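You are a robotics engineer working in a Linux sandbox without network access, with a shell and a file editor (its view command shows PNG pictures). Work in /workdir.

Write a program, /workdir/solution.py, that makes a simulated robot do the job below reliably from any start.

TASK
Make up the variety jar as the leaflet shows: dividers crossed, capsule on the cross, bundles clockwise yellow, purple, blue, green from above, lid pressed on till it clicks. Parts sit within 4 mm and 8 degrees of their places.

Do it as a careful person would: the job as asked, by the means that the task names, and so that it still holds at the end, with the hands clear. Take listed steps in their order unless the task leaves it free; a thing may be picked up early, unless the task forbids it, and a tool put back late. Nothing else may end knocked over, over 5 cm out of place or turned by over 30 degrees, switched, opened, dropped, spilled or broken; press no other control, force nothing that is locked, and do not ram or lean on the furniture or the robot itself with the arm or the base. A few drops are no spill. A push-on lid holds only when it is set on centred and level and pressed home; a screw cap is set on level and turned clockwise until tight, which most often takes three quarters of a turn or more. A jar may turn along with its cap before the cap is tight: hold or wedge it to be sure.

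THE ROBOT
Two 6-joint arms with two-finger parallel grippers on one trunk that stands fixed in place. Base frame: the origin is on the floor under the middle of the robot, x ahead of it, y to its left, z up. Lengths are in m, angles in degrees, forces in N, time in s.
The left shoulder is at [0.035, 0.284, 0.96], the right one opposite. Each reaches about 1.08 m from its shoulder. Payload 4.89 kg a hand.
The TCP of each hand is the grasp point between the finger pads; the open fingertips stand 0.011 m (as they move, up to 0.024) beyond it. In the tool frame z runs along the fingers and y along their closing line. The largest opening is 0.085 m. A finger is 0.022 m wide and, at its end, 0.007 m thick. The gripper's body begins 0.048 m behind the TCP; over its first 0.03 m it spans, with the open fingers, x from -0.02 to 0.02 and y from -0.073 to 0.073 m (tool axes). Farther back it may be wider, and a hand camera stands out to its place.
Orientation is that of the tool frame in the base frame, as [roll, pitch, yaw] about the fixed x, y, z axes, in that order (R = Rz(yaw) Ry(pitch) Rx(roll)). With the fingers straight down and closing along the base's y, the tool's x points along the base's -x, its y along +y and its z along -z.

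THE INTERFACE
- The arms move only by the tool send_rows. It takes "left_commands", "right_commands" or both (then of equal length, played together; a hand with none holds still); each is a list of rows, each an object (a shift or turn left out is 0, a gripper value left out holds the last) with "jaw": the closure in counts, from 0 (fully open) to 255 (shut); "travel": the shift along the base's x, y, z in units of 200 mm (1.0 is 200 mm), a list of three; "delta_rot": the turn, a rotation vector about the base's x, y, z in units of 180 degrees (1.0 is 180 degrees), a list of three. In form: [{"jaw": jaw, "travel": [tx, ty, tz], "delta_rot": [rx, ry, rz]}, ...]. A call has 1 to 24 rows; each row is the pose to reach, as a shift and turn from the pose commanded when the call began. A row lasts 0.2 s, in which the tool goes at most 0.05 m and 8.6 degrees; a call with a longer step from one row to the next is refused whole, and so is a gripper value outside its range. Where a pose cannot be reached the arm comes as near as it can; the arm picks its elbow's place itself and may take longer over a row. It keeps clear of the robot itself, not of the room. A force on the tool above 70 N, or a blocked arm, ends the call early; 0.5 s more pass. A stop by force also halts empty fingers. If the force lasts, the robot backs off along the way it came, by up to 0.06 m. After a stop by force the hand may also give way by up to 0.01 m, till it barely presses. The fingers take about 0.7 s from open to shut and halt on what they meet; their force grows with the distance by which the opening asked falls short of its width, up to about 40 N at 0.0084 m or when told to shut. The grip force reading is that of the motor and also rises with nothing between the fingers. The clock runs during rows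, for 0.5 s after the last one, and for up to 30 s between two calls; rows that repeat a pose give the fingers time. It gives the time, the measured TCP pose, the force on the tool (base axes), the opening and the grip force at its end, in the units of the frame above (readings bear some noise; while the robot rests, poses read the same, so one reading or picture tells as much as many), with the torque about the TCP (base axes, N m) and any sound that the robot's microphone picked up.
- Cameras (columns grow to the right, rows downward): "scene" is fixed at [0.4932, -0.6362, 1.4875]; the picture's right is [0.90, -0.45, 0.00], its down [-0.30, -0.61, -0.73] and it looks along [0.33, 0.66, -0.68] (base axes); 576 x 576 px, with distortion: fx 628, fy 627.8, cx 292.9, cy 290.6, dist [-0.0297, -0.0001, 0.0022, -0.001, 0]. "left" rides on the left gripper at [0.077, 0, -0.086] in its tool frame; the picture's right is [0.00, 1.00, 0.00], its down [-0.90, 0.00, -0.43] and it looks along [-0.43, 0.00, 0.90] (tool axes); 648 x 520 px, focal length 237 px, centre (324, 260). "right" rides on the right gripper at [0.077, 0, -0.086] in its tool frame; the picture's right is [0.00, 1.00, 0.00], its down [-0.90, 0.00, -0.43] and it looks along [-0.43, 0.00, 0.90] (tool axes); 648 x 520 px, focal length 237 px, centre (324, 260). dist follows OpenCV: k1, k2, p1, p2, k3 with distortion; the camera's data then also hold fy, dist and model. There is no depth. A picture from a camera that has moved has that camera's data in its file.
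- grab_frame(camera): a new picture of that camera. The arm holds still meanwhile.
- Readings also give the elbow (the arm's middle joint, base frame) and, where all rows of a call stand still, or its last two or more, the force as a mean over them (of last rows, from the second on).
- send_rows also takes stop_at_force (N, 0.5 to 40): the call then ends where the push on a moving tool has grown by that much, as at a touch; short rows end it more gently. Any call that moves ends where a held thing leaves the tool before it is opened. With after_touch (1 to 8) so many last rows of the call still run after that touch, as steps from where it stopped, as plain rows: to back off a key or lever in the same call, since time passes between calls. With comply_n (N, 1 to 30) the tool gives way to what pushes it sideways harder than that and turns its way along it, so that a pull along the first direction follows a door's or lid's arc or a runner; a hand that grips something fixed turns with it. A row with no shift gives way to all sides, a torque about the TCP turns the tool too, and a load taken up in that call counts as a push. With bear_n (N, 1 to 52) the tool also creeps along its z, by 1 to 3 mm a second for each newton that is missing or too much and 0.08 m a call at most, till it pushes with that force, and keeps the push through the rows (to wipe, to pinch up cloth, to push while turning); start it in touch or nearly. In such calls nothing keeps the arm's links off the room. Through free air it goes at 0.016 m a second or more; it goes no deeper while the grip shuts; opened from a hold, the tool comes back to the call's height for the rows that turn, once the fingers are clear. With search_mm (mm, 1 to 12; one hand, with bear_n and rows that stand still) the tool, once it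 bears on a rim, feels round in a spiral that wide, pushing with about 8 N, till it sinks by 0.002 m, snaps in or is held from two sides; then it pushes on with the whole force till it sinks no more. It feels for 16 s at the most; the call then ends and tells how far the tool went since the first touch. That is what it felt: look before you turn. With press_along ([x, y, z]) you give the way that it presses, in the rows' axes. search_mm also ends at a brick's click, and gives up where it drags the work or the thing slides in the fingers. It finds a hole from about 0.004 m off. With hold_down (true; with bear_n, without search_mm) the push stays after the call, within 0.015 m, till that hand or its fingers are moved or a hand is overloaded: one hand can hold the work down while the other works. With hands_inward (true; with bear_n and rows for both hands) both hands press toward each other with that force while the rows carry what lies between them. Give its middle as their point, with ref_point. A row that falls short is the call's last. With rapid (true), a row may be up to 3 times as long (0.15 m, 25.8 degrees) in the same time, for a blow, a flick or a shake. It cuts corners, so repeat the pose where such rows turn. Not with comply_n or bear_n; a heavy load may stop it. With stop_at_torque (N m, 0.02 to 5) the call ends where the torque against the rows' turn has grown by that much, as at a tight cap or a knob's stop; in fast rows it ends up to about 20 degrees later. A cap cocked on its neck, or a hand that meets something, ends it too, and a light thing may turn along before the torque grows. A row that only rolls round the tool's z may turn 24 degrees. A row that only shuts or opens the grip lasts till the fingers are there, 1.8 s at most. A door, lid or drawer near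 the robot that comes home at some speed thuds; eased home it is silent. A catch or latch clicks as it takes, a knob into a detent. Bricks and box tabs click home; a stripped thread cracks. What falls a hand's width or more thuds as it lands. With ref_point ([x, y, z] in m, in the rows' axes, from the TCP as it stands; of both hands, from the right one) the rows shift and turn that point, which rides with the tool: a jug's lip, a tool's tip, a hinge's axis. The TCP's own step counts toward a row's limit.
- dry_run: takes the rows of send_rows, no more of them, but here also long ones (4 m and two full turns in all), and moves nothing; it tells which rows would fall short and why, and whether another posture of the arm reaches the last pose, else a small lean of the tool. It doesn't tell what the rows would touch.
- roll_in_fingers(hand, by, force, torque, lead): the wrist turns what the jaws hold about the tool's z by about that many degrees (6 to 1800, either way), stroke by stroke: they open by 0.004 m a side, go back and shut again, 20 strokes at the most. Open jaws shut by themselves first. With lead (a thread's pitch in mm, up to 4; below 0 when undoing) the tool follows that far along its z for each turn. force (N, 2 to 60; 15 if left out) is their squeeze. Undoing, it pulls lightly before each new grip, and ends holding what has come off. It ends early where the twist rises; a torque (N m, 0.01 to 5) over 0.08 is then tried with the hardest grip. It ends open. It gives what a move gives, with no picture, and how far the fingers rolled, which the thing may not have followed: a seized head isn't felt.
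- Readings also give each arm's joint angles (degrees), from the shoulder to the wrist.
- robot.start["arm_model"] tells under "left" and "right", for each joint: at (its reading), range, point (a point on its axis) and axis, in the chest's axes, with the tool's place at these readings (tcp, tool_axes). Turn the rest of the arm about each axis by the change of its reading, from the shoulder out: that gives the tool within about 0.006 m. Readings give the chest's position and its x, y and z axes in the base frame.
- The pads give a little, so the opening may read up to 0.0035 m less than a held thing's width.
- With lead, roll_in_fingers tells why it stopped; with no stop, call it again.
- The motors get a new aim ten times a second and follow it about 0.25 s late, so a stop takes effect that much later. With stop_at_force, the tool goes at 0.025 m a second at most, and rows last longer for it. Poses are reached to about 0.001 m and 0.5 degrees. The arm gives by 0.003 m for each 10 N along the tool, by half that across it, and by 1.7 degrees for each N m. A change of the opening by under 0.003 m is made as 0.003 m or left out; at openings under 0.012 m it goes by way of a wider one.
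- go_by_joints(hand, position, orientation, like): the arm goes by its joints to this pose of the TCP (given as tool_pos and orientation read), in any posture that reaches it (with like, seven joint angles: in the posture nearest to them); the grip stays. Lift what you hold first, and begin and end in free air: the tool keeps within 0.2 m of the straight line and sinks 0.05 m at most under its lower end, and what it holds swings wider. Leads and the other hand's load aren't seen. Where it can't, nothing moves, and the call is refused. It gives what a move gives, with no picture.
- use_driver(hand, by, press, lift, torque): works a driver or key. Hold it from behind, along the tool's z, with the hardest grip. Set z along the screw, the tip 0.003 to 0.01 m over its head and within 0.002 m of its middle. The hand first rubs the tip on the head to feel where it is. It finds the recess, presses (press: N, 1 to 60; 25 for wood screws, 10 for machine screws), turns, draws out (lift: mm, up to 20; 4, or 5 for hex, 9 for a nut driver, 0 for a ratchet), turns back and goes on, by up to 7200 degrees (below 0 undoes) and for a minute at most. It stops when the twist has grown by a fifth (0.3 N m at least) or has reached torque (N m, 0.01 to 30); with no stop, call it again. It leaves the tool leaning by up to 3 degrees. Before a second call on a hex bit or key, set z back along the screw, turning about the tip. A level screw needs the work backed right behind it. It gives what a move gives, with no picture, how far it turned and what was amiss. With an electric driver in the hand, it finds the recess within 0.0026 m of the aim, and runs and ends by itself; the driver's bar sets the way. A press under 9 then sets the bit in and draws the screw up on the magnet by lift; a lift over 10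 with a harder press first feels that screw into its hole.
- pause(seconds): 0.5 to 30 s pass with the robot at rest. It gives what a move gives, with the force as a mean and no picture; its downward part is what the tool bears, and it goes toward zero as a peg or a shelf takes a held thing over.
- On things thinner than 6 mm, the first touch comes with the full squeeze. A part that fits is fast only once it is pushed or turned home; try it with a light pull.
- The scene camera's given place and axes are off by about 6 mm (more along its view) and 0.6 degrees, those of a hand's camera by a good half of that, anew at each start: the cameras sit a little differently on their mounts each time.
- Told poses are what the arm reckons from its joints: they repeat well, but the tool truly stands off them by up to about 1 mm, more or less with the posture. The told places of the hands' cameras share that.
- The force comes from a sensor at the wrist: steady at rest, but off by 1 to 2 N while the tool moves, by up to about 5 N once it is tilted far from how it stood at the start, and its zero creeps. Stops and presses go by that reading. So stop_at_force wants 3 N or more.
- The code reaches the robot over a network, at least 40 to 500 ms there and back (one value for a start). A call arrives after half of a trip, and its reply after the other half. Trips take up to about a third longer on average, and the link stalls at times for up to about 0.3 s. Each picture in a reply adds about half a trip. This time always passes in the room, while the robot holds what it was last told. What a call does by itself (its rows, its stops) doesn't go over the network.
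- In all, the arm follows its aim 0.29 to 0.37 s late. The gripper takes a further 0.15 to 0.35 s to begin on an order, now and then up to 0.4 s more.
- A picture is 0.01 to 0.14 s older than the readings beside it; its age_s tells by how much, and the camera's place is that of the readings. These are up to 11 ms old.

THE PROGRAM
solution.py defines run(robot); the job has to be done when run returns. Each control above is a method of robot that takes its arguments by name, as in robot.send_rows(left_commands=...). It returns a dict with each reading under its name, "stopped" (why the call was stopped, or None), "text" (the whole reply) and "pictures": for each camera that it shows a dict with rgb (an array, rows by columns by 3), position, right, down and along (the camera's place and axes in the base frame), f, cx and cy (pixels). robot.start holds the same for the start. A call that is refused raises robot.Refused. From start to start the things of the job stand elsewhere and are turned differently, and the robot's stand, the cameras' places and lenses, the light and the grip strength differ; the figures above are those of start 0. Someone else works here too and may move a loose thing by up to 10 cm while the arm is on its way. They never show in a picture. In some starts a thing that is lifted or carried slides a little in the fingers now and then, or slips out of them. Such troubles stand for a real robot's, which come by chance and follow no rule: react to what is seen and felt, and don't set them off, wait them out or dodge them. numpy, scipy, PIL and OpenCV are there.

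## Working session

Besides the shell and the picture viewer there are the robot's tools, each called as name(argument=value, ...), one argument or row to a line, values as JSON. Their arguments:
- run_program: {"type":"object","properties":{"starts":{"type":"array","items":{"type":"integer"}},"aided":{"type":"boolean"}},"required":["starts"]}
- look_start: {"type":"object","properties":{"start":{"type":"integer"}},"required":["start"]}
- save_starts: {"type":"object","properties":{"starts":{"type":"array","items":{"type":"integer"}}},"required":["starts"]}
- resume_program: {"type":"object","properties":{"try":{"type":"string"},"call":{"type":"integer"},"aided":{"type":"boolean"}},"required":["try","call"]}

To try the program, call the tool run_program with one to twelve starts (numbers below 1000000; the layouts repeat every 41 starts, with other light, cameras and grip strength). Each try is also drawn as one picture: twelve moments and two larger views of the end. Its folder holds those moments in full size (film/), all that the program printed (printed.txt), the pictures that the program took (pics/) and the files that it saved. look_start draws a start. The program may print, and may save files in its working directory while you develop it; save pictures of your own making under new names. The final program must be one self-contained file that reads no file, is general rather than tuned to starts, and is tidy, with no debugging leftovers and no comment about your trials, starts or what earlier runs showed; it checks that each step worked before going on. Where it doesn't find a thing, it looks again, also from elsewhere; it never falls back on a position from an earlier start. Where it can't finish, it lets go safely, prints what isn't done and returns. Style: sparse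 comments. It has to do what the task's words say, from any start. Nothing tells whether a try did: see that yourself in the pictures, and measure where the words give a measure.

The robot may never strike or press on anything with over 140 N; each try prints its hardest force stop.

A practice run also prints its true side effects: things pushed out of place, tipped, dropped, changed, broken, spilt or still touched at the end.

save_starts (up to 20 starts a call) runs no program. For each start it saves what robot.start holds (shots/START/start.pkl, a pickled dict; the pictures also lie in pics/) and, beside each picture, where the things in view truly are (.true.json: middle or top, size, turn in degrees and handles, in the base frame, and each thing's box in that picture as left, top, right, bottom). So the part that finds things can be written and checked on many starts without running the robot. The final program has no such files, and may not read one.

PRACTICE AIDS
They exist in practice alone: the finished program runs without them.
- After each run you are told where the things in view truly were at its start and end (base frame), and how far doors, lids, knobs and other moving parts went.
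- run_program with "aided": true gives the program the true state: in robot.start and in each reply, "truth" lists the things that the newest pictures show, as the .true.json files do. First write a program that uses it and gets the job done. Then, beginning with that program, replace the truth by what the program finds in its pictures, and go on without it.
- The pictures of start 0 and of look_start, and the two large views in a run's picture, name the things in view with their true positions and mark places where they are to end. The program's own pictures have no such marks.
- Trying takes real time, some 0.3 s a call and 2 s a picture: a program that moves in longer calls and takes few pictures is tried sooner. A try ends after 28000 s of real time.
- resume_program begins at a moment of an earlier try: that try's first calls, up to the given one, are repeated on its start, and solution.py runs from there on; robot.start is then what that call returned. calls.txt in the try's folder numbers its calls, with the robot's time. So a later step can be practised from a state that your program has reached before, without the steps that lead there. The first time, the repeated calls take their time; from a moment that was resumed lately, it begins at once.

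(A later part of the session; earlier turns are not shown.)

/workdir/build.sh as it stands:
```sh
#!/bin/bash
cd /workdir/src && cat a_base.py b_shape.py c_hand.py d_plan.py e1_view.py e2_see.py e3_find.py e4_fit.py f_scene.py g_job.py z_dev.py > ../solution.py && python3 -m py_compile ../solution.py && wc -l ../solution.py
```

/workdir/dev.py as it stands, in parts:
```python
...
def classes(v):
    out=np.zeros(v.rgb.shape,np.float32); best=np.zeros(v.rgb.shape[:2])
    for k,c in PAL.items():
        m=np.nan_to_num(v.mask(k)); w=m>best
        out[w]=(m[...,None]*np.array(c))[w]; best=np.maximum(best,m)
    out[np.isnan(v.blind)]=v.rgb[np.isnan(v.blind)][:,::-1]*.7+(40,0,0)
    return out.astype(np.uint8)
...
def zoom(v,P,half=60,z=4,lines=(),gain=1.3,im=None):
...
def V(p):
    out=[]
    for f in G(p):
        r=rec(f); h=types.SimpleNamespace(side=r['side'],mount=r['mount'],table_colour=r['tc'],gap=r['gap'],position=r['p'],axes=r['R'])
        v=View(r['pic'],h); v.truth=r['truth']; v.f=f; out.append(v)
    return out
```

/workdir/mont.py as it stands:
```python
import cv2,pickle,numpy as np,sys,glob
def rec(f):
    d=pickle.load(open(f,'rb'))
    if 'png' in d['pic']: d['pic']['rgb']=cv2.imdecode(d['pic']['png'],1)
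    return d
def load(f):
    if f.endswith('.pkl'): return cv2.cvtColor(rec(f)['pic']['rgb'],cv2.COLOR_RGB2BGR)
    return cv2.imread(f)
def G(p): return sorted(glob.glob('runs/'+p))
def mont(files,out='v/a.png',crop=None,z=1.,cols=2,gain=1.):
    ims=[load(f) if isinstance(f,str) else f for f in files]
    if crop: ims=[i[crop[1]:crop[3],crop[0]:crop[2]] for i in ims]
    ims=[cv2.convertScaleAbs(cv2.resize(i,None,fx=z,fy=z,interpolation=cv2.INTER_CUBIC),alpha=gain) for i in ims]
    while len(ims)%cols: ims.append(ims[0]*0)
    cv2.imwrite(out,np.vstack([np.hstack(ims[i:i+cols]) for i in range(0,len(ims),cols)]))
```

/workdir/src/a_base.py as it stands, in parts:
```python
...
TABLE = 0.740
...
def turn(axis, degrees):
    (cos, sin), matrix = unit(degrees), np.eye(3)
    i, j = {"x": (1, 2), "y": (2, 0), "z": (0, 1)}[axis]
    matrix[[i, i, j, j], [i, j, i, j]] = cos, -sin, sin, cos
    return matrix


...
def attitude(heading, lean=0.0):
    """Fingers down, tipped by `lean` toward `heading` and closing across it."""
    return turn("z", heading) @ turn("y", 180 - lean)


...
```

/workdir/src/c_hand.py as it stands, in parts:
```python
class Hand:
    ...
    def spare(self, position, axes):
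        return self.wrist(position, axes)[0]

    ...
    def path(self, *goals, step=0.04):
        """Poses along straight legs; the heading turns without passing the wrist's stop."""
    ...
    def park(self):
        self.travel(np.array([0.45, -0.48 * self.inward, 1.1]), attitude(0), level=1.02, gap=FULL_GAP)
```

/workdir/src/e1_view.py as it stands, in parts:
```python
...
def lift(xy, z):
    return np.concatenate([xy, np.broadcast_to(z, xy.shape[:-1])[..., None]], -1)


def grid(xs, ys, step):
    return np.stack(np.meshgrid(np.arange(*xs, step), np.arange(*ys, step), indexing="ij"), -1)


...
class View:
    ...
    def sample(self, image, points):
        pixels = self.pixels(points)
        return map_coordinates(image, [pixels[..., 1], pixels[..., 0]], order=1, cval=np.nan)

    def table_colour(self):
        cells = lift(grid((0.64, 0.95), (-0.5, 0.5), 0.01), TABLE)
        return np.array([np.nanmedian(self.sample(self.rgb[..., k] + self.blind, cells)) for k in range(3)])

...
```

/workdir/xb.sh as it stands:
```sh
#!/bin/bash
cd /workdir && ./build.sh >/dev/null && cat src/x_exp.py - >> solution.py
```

```bash
cd /workdir && ./build.sh && cat > /tmp/t.py <<'EOF'
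import sys; sys.path.insert(0,'/workdir')
from dev import *
ims=[]
for s in range(130,142):
    vs=V(f'073_start{s}/*survey*')[-4:]
    T=[t for v in vs for t in v.truth if 'slotted' in t['name'] and 5<t['tilt']<170]
    P=np.array(T[0]['centre'])
    v=min(vs,key=lambda v:np.linalg.norm(v.eye[:2]-P[:2]))
    ims+= [zoom(v,P,80,2),zoom(v,P,80,2,im=classes(v),gain=1)]
mont(ims,cols=6,z=0.8)
EOF
python3 /tmp/t.py
```

```text
1353 ../solution.py
```

View /workdir/v/a.png

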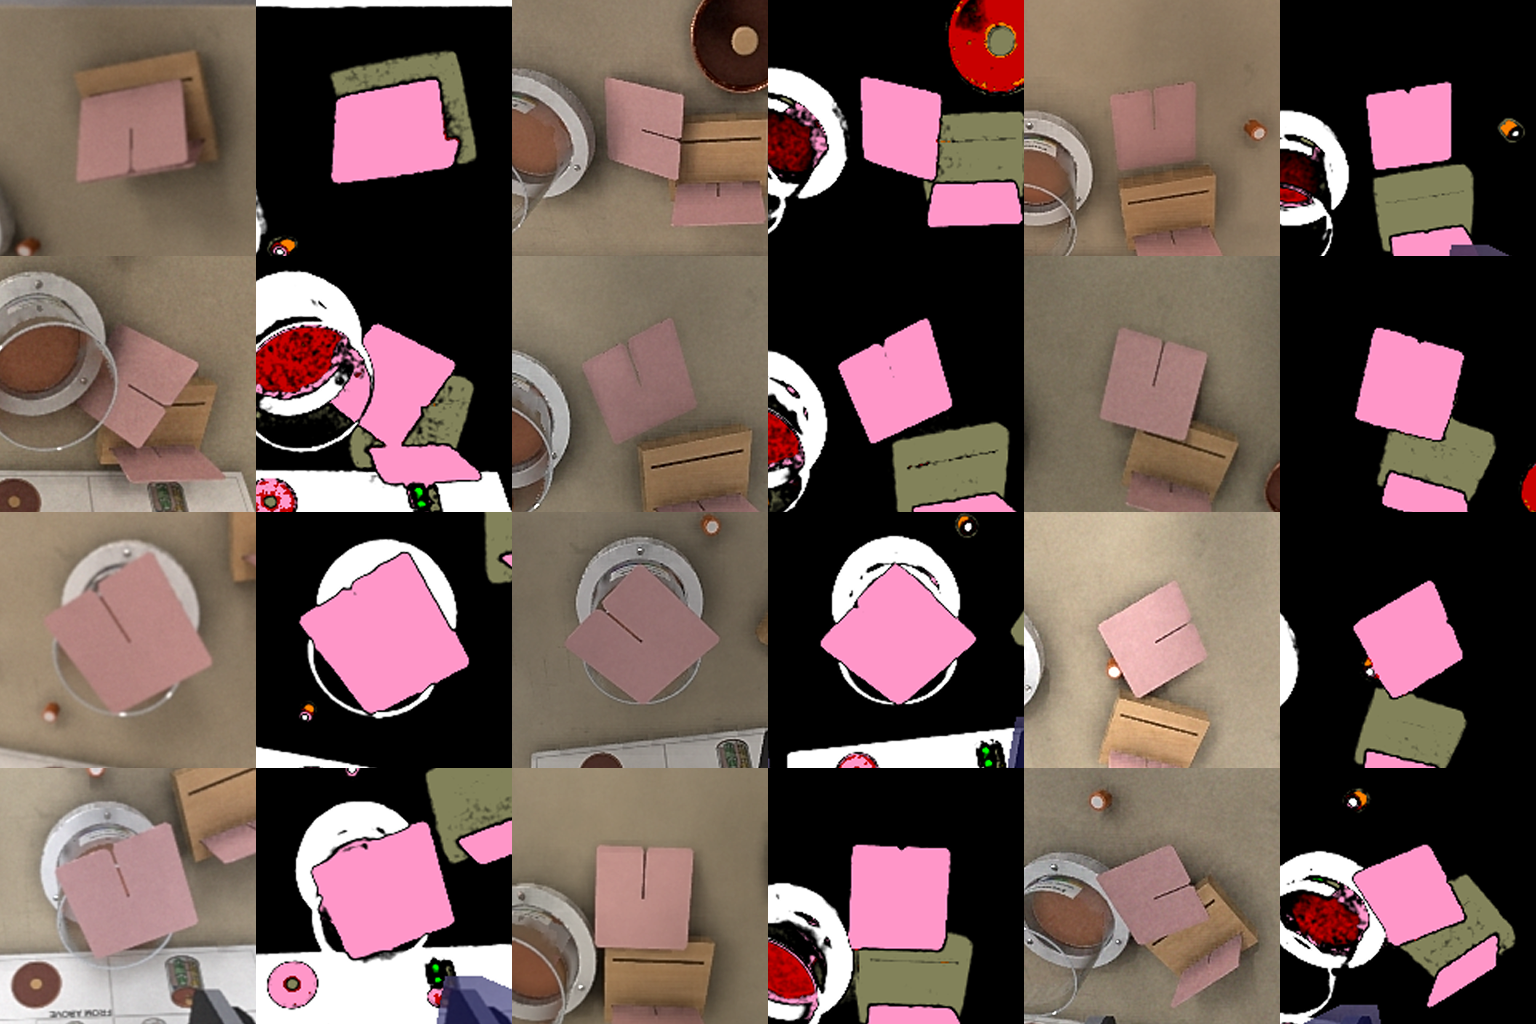

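```bash
cd /workdir && ./xb.sh <<'EOF'
def run(robot):
    print({k: [np.round(r).tolist() for r in v["range"]] for k, v in robot.start["arm_model"].items() if k in ("left",)})
    hand = Hand(robot, "left")
    hand.park()
    first = True
    for y in (0.4, 0.2, 0.0, -0.1):
        for azimuth in (0, -30, 30):
            out = []
            for pitch in (90, 70):
                for roll in (90, -90):
                    axes = turn("z", azimuth) @ turn("y", -pitch) @ attitude(roll)
                    goals = [(np.array([0.56, y, 0.95]), attitude(roll + azimuth)), (np.array([0.56, y, 0.95]), axes), (np.array([0.53, y, 0.742]), axes), (np.array([0.575, y, 0.742]), axes)]
                    rows = [{"travel": ((p - hand.aim) / 0.2).tolist(), "delta_rot": (Rotation.from_matrix(r @ hand.aim_axes.T).as_rotvec() / np.pi).tolist()} for p, r in goals]
                    r = robot.dry_run(left_commands=rows)
                    if first: print({k: v for k, v in r.items()}); first = False
                    out.append((r["text"][:130] if "fall" in r["text"] else r["text"][:30], round(hand.spare(*goals[-1]), 2)))
            print(y, azimuth, [(("row" + o[0].split("row")[1][:40]) if "short" in o[0] and "row" in o[0] else o[0], float(o[1])) for o in out])
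EOF
```

```text
(no output)
```

run_program(
  starts=[0],
  aided=true,
)

```text
start 0: the program ran to its end; ended at 8 s after 49 calls; force stops 0; side effects: none; picture: runs/075_start0/film.png
truly, at the start (base frame, m): slotted divider middle [0.807, 0.26, 0.798], turned -68.0 degrees; slotted divider middle [0.862, 0.282, 0.798], turned -68.0 degrees; drying capsule middle [0.799, -0.052, 0.752], turned 126.0 degrees; small bundle middle [0.85, -0.297, 0.799], turned -73.0 degrees; small bundle middle [0.726, -0.267, 0.799], turned -61.0 degrees; small bundle middle [0.773, -0.344, 0.799], turned -49.0 degrees; small bundle middle [0.803, -0.22, 0.799], turned -37.0 degrees; knobbed copper lid middle [0.754, 0.448, 0.757], turned 8.0 degrees; variety jar middle [0.775, 0.03, 0.817], turned -90.0 degrees; bundle tray middle [0.788, -0.282, 0.748], turned -58.0 degrees
truly, at the end (base frame, m): slotted divider middle [0.807, 0.26, 0.798], turned -68.0 degrees; slotted divider middle [0.862, 0.282, 0.798], turned -68.0 degrees; drying capsule middle [0.799, -0.052, 0.752], turned 126.0 degrees; small bundle middle [0.85, -0.297, 0.799], turned -73.0 degrees; small bundle middle [0.726, -0.267, 0.799], turned -61.0 degrees; small bundle middle [0.773, -0.344, 0.799], turned -49.0 degrees; small bundle middle [0.803, -0.22, 0.799], turned -37.0 degrees; knobbed copper lid middle [0.754, 0.448, 0.757], turned 8.0 degrees; bundle tray middle [0.788, -0.282, 0.748], turned -58.0 degrees
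8], 'size': [0.101, 0.002, 0.101], 'yaw': -68.0, 'tilt': 178, 'foot_top_z': [0.748, 0.849]}, {'name': 'drying capsule', 'centre': [0.799, -0.052, 0.752], 'size': [0.018, 0.018, 0.024], 'yaw': 126.0, 'tilt': 0, 'foot_top_z': [0.74, 0.764]}, {'name': 'small bundle', 'centre': [0.85, -0.297, 0.799], 'size': [0.038, 0.038, 0.11], 'yaw': -73.0, 'tilt': 0, 'foot_top_z': [0.744, 0.854]}, {'name': 'small bundle', 'centre': [0.726, -0.267, 0.799], 'size': [0.038, 0.038, 0.11], 'yaw': -61.0, 'tilt': 0, 'foot_top_z': [0.744, 0.854]}, {'name': 'small bundle', 'centre': [0.773, -0.344, 0.799], 'size': [0.038, 0.038, 0.11], 'yaw': -49.0, 'tilt': 0, 'foot_top_z': [0.744, 0.854]}, {'name': 'small bundle', 'centre': [0.803, -0.22, 0.799], 'size': [0.038, 0.038, 0.11], 'yaw': -37.0, 'tilt': 0, 'foot_top_z': [0.744, 0.854]}, {'name': 'knobbed copper lid', 'centre': [0.754, 0.448, 0.757], 'size': [0.111, 0.111, 0.034], 'yaw': 8.0, 'tilt': 0, 'foot_top_z': [0.74, 0.774]}, {'name': 'bundle tray', 'centre': [0.788, -0.282, 0.748], 'size': [0.19, 0.19, 0.016], 'yaw': -58.0, 'tilt': 0, 'foot_top_z': [0.74, 0.756]}], 'pictures': {}}
0.4 0 [('row 2, 3, 4 (', -1.0), ('row 2, 3, 4 (', -1.0), ('row 3, 4 (', -1.0), ('row 3, 4 (', -1.0)]
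0.4 -30 [('row 3, 4 (', -1.0), ('row 3, 4 (', -1.0), ('row 3, 4 (', 0.51), ('row 3, 4 (', 0.51)]
0.4 30 [('row 3, 4 (', -1.0), ('row 3, 4 (', -1.0), ('every row is in reach', 0.46), ('every row is in reach', 0.46)]
0.2 0 [('row 3, 4 (', -1.0), ('row 3, 4 (', -1.0), ('every row is in reach', 0.44), ('every row is in reach', 0.44)]
0.2 -30 [('row 3, 4 (', -1.0), ('row 3, 4 (', -1.0), ('row 3 (', 0.47), ('row 3 (', 0.47)]
0.2 30 [('row 3, 4 (', -1.0), ('row 3, 4 (', -1.0), ('every row is in reach', 0.38), ('every row is in reach', 0.38)]
0.0 0 [('every row is in reach', 0.24), ('every row is in reach', 0.24), ('every row is in reach', 0.32), ('every row is in reach', 0.32)]
0.0 -30 [('row 3 (', -1.0), ('row 3 (', -1.0), ('every row is in reach', 0.37), ('every row is in reach', 0.37)]
0.0 30 [('row 2, 3, 4 (', 0.13), ('row 2, 3, 4 (', 0.13), ('every row is in reach', 0.26), ('every row is in reach', 0.26)]
-0.1 0 [('row 2, 3, 4 (', 0.16), ('row 2, 3, 4 (', 0.16), ('row 2, 3, 4 (', 0.24), ('row 2, 3, 4 (', 0.24)]
-0.1 -30 [('every row is in reach', 0.24), ('every row is in reach', 0.24), ('every row is in reach', 0.3), ('every row is in reach', 0.3)]
-0.1 30 [('row 2, 3, 4 (', -1.0), ('row 2, 3, 4 (', 0.05), ('row 2, 3, 4 (', -1.0), ('row 2, 3, 4 (', 0.19)]
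```

```bash
cd /workdir && cat > /tmp/t.py <<'EOF'
import sys; sys.path.insert(0,'/workdir')
from dev import *
print(cv2.__version__)
for d in ['060_start91','060_start96','060_start60','070_start21','070_start27','069_start97','060_start89']:
    vs=V(d+'/*survey*')[:4]; tc=V(d+'/*cal*')
    jar=[t for v in vs for t in v.truth if 'variety' in t['name']][0]['centre']
    out=[]
    for v in vs:
        v.hand.table_colour=v.table_colour()
        cells=lift(grid((0.45,0.8),(-0.03,0.03),0.002)+[0,v.eye[1]],TABLE)
        sat=np.log(v.rgb[...,0]+2)-np.log(v.rgb[...,2]+2)
        p=np.nanmedian(v.sample(sat,cells),1); g=p[3:]-p[:-3]
        k=np.nanargmax(g); out.append((round(float(cells[k,0,0]+0.003),3),round(float(g[k]),2)))
    print(d,jar,out)
EOF
python3 /tmp/t.py
```

```text
4.12.0Traceback (most recent call last):
  File "/tmp/t.py", line 5, in <module>
    vs=V(d+'/*survey*')[:4]; tc=V(d+'/*cal*')
                                ~^^^^^^^^^^^^
  File "/workdir/dev.py", line 67, in V
    r=rec(f); h=types.SimpleNamespace(side=r['side'],mount=r['mount'],table_colour=r['tc'],gap=r['gap'],position=r['p'],axes=r['R'])
  File "/workdir/mont.py", line 3, in rec
    d=pickle.load(open(f,'rb'))
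_pickle.UnpicklingError: could not find MARK
```

```bash
cd /workdir && ./build.sh && wc -l solution.py src/*.py && ls runs | tail -20
```

```text
1353 ../solution.py
  1353 solution.py
    84 src/a_base.py
    60 src/b_shape.py
   158 src/c_hand.py
    54 src/d_plan.py
    91 src/e1_view.py
    56 src/e2_see.py
    57 src/e3_find.py
   183 src/e4_fit.py
   275 src/f_job_aided.py
   199 src/f_scene.py
   399 src/g_job.py
    39 src/x_drop.py
    38 src/x_exp.py
    12 src/z_dev.py
  3058 total
073_start133
073_start134
073_start135
073_start136
073_start137
073_start138
073_start139
073_start140
073_start141
074_start142
074_start143
074_start144
074_start145
074_start146
074_start147
074_start148
074_start149
074_start150
074_start151
075_start0
```

```bash
cd /workdir && cat src/a_base.py src/b_shape.py src/c_hand.py src/d_plan.py
```

```text
"""Makes up the variety jar: crossed dividers, capsule, four bundles and the lid."""
import itertools
from contextlib import suppress
from dataclasses import dataclass, replace
from functools import cached_property, partial

import cv2
import numpy as np
from scipy.ndimage import distance_transform_edt, gaussian_filter, map_coordinates, maximum_filter1d
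from scipy.optimize import least_squares
from scipy.spatial.transform import Rotation

UP = np.array([0.0, 0.0, 1.0])

# Heights above the floor and sizes of the parts, in m.
TABLE = 0.740
JAR_FLOOR, JAR_RIM, JAR_INNER, JAR_OUTER = 0.750, 0.888, 0.0525, 0.0545
HOLDER_TOP, HOLDER_RADIUS = 0.770, 0.0745
CARD, CARD_TOP, STAND_TOP = 0.101, 0.849, 0.770
CROSS_TOP = JAR_FLOOR + CARD
CAPSULE_RADIUS, CAPSULE_HEIGHT, CAPSULE_SLOT = 0.009, 0.024, 0.009
BUNDLE_RADIUS, BUNDLE_HEIGHT, BUNDLE_TOP = 0.019, 0.110, 0.854
LID_RADIUS, LID_HEIGHT, KNOB_RADIUS = 0.0555, 0.034, 0.0128
CAPSULE_SEAT, BUNDLE_SEAT, LID_SEAT = CROSS_TOP + CAPSULE_HEIGHT - CAPSULE_SLOT, JAR_FLOOR + BUNDLE_HEIGHT, 0.877
STRAY = 0.0022
FIRST, SECOND = "slot-up divider", "slot-down divider"
QUARTERS = {"purple": (1, 1), "blue": (1, -1), "green": (-1, -1), "yellow": (-1, 1)}

FULL_GAP = 0.0852
CRUISE = 0.96
UPPER_ARM, FOREARM = 0.425, 0.392
CAMERA = np.array([0.077, 0.0, -0.086])


class Trouble(Exception):
    """A step could not be done."""


class OutOfReach(Trouble):
    """No grasp will do."""


def unit(degrees):
    return np.array([np.cos(np.radians(degrees)), np.sin(np.radians(degrees))])


def bearing(vector):
    return np.degrees(np.arctan2(vector[1], vector[0]))


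def wrap(degrees, period=360.0):
    return (degrees + period / 2) % period - period / 2


def point(xy, z):
    return np.array([xy[0], xy[1], z], float)


def turn(axis, degrees):
    (cos, sin), matrix = unit(degrees), np.eye(3)
    i, j = {"x": (1, 2), "y": (2, 0), "z": (0, 1)}[axis]
    matrix[[i, i, j, j], [i, j, i, j]] = cos, -sin, sin, cos
    return matrix


def angle_between(axes, others):
    return np.degrees(Rotation.from_matrix(axes @ others.T).magnitude())


def attitude(heading, lean=0.0):
    """Fingers down, tipped by `lean` toward `heading` and closing across it."""
    return turn("z", heading) @ turn("y", 180 - lean)


def heading_of(axes):
    _, _, z, w = Rotation.from_matrix(axes @ turn("y", 180)).as_quat()
    return wrap(2 * bearing([w, z]))


def tip_length(gap):
    """How far the fingertips stand beyond the TCP."""
    return np.sqrt(0.0575 ** 2 - (gap / 2 - 0.0057) ** 2) - 0.033


def box_points(xs, ys, zs, spacing=0.007):
    ticks = [np.linspace(a, b, 2 + int(abs(b - a) / spacing)) for a, b in (xs, ys, zs)]
    grid = np.stack(np.meshgrid(*ticks, indexing="ij"), -1)
    skin = np.ones(grid.shape[:3], bool)
    skin[1:-1, 1:-1, 1:-1] = False
    return grid[skin]


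def gripper_points(gap):
    """Points on the outside of the gripper and its camera, in the tool frame."""
    tip, face = tip_length(gap), gap / 2
    knuckle = 0.062 + 0.011 * gap / FULL_GAP
    depths = [tip, tip - 0.007, tip - 0.008, tip - 0.047, tip - 0.056, -0.060, -0.078]
    across = [face + 0.007, face + 0.007, face + 0.013, face + 0.031, face + 0.036, knuckle, knuckle]
    along = [0.011, 0.011, 0.0135, 0.0135, 0.0135, 0.018, 0.020]
    parts = []
    for z in np.arange(tip, -0.079, -0.004):
        x, y = (np.interp(-z, np.negative(depths), v) for v in (along, across))
        parts.append(box_points((-x, x), (-y, y), (z, z), 0.012))
    ring = np.array([unit(a) for a in range(0, 360, 15)])
    parts += [np.c_[0.043 * ring, np.full(len(ring), z)] for z in np.arange(-0.074, -0.2, -0.012)]
    parts.append(box_points((0.060, 0.098), (-0.017, 0.017), (-0.115, -0.078), 0.012))
    parts.append(box_points((-0.062, -0.04), (-0.018, 0.018), (-0.125, -0.084), 0.012))
    return np.unique(np.vstack(parts), axis=0)


def finger_corners(gap):
    """The corners of each fingertip and of the links behind it, in the tool frame."""
    tip, face = tip_length(gap), gap / 2
    for side in (-1, 1):
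        pad = [(x, side * (face + y), tip + z) for x in (-0.011, 0.011) for y, z in
               ((0, 0), (0.007, 0), (0.014, -0.008), (0, -0.038), (0.026, -0.038))]
        link = [(x, side * (face + y), tip + z) for x in (-0.016, 0.016) for y, z in
                ((0, -0.036), (0.03, -0.036), (0.04, -0.06), (-0.012, -0.07))]
        yield from (np.array(pad), np.array(link))


def cylinder(centre, radius, top):
    return lambda p: np.maximum(np.hypot(*(p[:, :2] - centre).T) - radius, p[:, 2] - top)


def block(centre, yaw, half, top):
    axes = np.array([unit(yaw), unit(yaw + 90)]).T
    return lambda p: np.maximum((abs((p[:, :2] - centre) @ axes) - half).max(1), p[:, 2] - top)


def jar_wall(centre):
    return lambda p: np.maximum(JAR_INNER - np.hypot(*(p[:, :2] - centre).T), p[:, 2] - JAR_RIM)


def board(start, end, slope=29.0, top=1.01):
    """The leaflet, leaning away from the robot behind its lower edge."""
    length = np.linalg.norm(end - start)
    along = (end - start) / length
    front = np.array([-along[1], along[0]]) * np.sign(along[1])
    normal = point(front * np.cos(np.radians(slope)), np.sin(np.radians(slope)))
    return lambda p: np.max([(p - point(start, TABLE)) @ normal, p[:, 2] - top,
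                             abs((p[:, :2] - start) @ along - length / 2) - length / 2], 0)


class Hand:
    def __init__(self, robot, side):
        self.robot, self.side = robot, side
        self.inward = -1 if side == "left" else 1
        self.base = np.add(robot.start["chest position"], robot.start["arm_model"][side]["point"][0])
        self.mount, self.table_colour = np.zeros(6), None
        self.held = self.reserve = 0.0
        self.heard = ""
        self.read(robot.start)
        self.aim, self.aim_axes = self.position, self.axes

    def read(self, reply):
        self.position = np.array(reply[self.side + "_tool_pos"])
        self.axes = Rotation.from_euler("xyz", reply[self.side + "_orientation"], degrees=True).as_matrix()
        self.force = np.array(reply[self.side + "_force"])
        self.gap = reply[self.side + "_finger_gap"]
        self.heard += str(reply.get("heard") or "")

    def wrist(self, position, axes):
        """The reach to spare at a pose (below 0 if out of range) and the middles of the wrist's joints."""
        last = position - 0.242 * axes[:, 2]
        offset = (last - self.base)[:2]
        swing = bearing(offset) - self.inward * np.degrees(np.arcsin(min(1, 0.134 / np.hypot(*offset))))
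        normal = point(unit(swing + 90), 0)
        link = np.cross(axes[:, 2], normal)
        link /= np.linalg.norm(link)
        middle = last - 0.1 * link
        first = middle - self.inward * 0.134 * normal
        arm = first - self.base
        length = np.linalg.norm(arm)
        bend = np.arccos(min(1, (FOREARM ** 2 + length ** 2 - UPPER_ARM ** 2) / (2 * FOREARM * length)))
        pitch = np.degrees(np.arccos(arm[2] / length) + bend) + bearing([link[:2] @ unit(swing), link[2]])
        twist = bearing([-link @ axes[:, 0], link @ axes[:, 1]])
        free = pitch < 266 and abs(twist) < 160 and abs(heading_of(axes) - swing) < 170
        return (UPPER_ARM + FOREARM - self.reserve - length if free else -1), np.array([last, middle, first])

    def spare(self, position, axes):
        return self.wrist(position, axes)[0]

    def clearance(self, position, axes, shape, obstacles):
        points, joints = position + shape @ axes.T, self.wrist(position, axes)[1]
        return min(min(solid(points).min(), solid(joints).min() - 0.06) for solid in obstacles)

    def send(self, poses, gap=None, **options):
        """Sends one call's rows; gives why it was stopped, if it was."""
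        jaw = {} if gap is None else {"jaw": int(round(np.clip(255 * (1 - gap / FULL_GAP), 0, 255)))}
        rows = [{"travel": ((p - self.aim) / 0.2).tolist(),
                 "delta_rot": (Rotation.from_matrix(r @ self.aim_axes.T).as_rotvec() / np.pi).tolist(), **jaw}
                for p, r in poses]
        try:
            reply = self.robot.send_rows(**{self.side + "_commands": rows}, **options)
        except self.robot.Refused as refusal:
            raise Trouble(f"a move was refused: {refusal}") from refusal
        self.read(reply)
        LOG(self, reply, poses[-1], options)  # dev
        (aim, axes), stopped = poses[-1], reply["stopped"]
        if stopped or np.linalg.norm(self.position - aim) > (0.008 if options else 0.003):
            self.aim = self.position
        else:
            self.aim = aim if options else aim + (self.position - aim) / 4
        self.aim_axes = self.axes if angle_between(self.axes, axes) > (0.8 if stopped else 1.5) else axes
        if self.gap < self.held / 2 or "left the tool" in str(stopped):
            self.held = 0.0
            raise Trouble("it slipped out of the fingers")
        return stopped

    def follow(self, poses, gap=None, **options):
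        """Runs through the poses; False if a touch ended the move."""
        for first in range(0, len(poses), 20):
            chunk = poses[first:first + 20]
            if stopped := self.send(chunk, gap, **options):
                if options:
                    return False
                raise Trouble("the arm was stopped: " + stopped)
            if np.linalg.norm(self.position - chunk[-1][0]) > 0.008 or angle_between(self.axes, chunk[-1][1]) > 4:
                self.reserve += 0.004
                raise Trouble("the arm fell short")
        return True

    def path(self, *goals, step=0.04):
        """Poses along straight legs; the heading turns without passing the wrist's stop."""
        poses, (p0, r0) = [], (self.aim, self.aim_axes)
        for p1, r1 in goals:
            swing = heading_of(r1) - heading_of(r0)
            rest = Rotation.from_matrix(turn("z", -swing) @ r1 @ r0.T).as_rotvec()
            angle = np.hypot(swing, np.degrees(np.linalg.norm(rest)))
            count = max(1, int(np.ceil(max(np.linalg.norm(p1 - p0) / step, angle / 7.5))))
            poses += [(p0 + (p1 - p0) * t, turn("z", swing * t) @ Rotation.from_rotvec(rest * t).as_matrix() @ r0)
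                      for t in np.arange(1, count + 1) / count]
            p0, r0 = p1, r1
        return poses

    def move(self, position, axes=None, step=0.04, gap=None, **options):
        axes = self.aim_axes if axes is None else axes
        return self.follow(self.path((np.asarray(position, float), axes), step=step), gap, **options)

    def shift(self, vector, **options):
        return self.move(self.aim + vector, **options)

    def open(self, gap):
        self.held = 0.0
        self.follow([(self.aim, self.aim_axes)], gap)

    def grip(self, width):
        """Shuts the fingers; True if they hold something of about that width."""
        self.follow([(self.aim, self.aim_axes)], 0.0)
        if 0.94 * width - 0.0009 < self.gap < 1.4 * width + 0.0005:
            self.held = width
        return self.held > 0

    def within_reach(self, position, axes, spare=0.012):
        """The position, drawn toward the arm's base as far as need be."""
        inward = point(unit(bearing(self.base - position)), 0)
        options = (position + drawn * inward for drawn in np.arange(0, 0.2, 0.003))
        return next((option for option in options if self.spare(option, axes) > spare), position)

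    def travel(self, position, axes, level=CRUISE, gap=None):
        """Rises to `level`, crosses over and comes gently down to the pose."""
        descends = position[2] < level - 0.002
        above = self.within_reach(point(position, level), axes) if descends else position
        rise = [(self.within_reach(point(self.aim, level), self.aim_axes), self.aim_axes)]
        poses = self.path(*(rise if self.aim[2] < level - 0.002 else ()), (above, axes), step=0.035)
        self.follow([(self.within_reach(p, r, 0.004), r) for p, r in poses[:-1]] + poses[-1:], gap)
        if descends:
            self.approach(position, axes, 8)

    def approach(self, position, axes, force):
        if not self.move(position, axes, step=0.02, stop_at_force=force):
            raise Trouble("something is in the way")

    def lower(self, z, force=4.0):
        """Goes down to the height, or till it touches; True if it got there freely."""
        rest = self.force[2]
        arrived = self.move(point(self.aim, z), step=0.02, stop_at_force=force)
        return arrived and self.force[2] - rest < 0.75 * force

    def sink(self, z, force):
        """Lowers again after each touch, as long as that gains depth."""
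        before = np.inf
        while self.position[2] < before - 0.0005:
            before = self.position[2]
            if self.lower(z, force):
                return

    def bear(self, poses, force):
        """Runs through the poses while pressing down."""
        self.send(poses, bear_n=force, press_along=[0, 0, -1])
        self.aim = self.position

    def lift_off(self, height):
        """Rises after bearing down; part of the way goes into the arm's give."""
        self.send([(self.aim + part * height * UP, self.aim_axes) for part in (0.5, 1)])
        self.aim = self.position

    def park(self):
        self.travel(np.array([0.45, -0.48 * self.inward, 1.1]), attitude(0), level=1.02, gap=FULL_GAP)


@dataclass
class Grasp:
    """A way to take a part by its top and to set it into the jar."""
    hand: Hand
    heading: float
    lean: float
    offset: float
    depth: float
    width: float
    roll: float = 0.0
    goal_heading: float = 0.0

    @property
    def soundness(self):
        return self.depth / 0.012 - abs(self.lean) / 30 - abs(self.roll) / 8 - abs(self.offset) / 0.03

    def pose(self, top, heading, tilt=np.eye(3)):
        """The tool's pose when the middle of the held part's top is at `top`."""
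        axes = tilt @ attitude(heading, self.lean) @ turn("x", self.roll)
        inside = tilt @ point(self.offset * unit(heading), -self.depth)
        reach = tip_length(self.width) - self.depth * abs(np.sin(np.radians(self.roll)))
        return top + inside - reach * axes[:, 2], axes


def merit(hand, poses, shape, obstacles):
    """Rates poses, the first of them the lowest, by reach and clearance: 4 at best, -inf if they will not do."""
    spare = min(hand.spare(*pose) for pose in poses)
    clear = hand.clearance(*poses[0], shape, obstacles) if spare > 0.006 else 0
    return min(spare, 0.025) / 0.025 + 3 * min(clear, 0.014) / 0.014 if clear > 0.003 else -np.inf


def best_grasp(grasps, top, headings, opening, rise, obstacles, settings):
    """Picks the grasp that suits both the taking and the setting down.

    `settings(grasp)` yields a heading at the goal, the poses needed there and the obstacles there.
    """
    wide, narrow = (gripper_points(gap) for gap in (opening, grasps[0].width + 0.012))
    best, best_score = None, -np.inf
    for grasp in sorted(grasps, key=lambda grasp: -grasp.soundness):
        if grasp.soundness + 8 < best_score:
            break
        takes = [(h, grasp.pose(top, h)) for h in headings]
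        taking, heading = max((merit(grasp.hand, [(p, r), (p + rise * UP, r)], wide, obstacles) - abs(h) / 400, h)
                              for h, (p, r) in takes)
        if grasp.soundness + taking + 4 > best_score:
            setting, goal = max((merit(grasp.hand, poses, narrow, solids) - abs(h) / 400, h)
                                for h, poses, solids in settings(grasp))
            if grasp.soundness + taking + setting > best_score:
                best, best_score = replace(grasp, heading=heading, goal_heading=goal), grasp.soundness + taking + setting
    if best is None:
        raise OutOfReach("no grasp reaches it")
    return best
```

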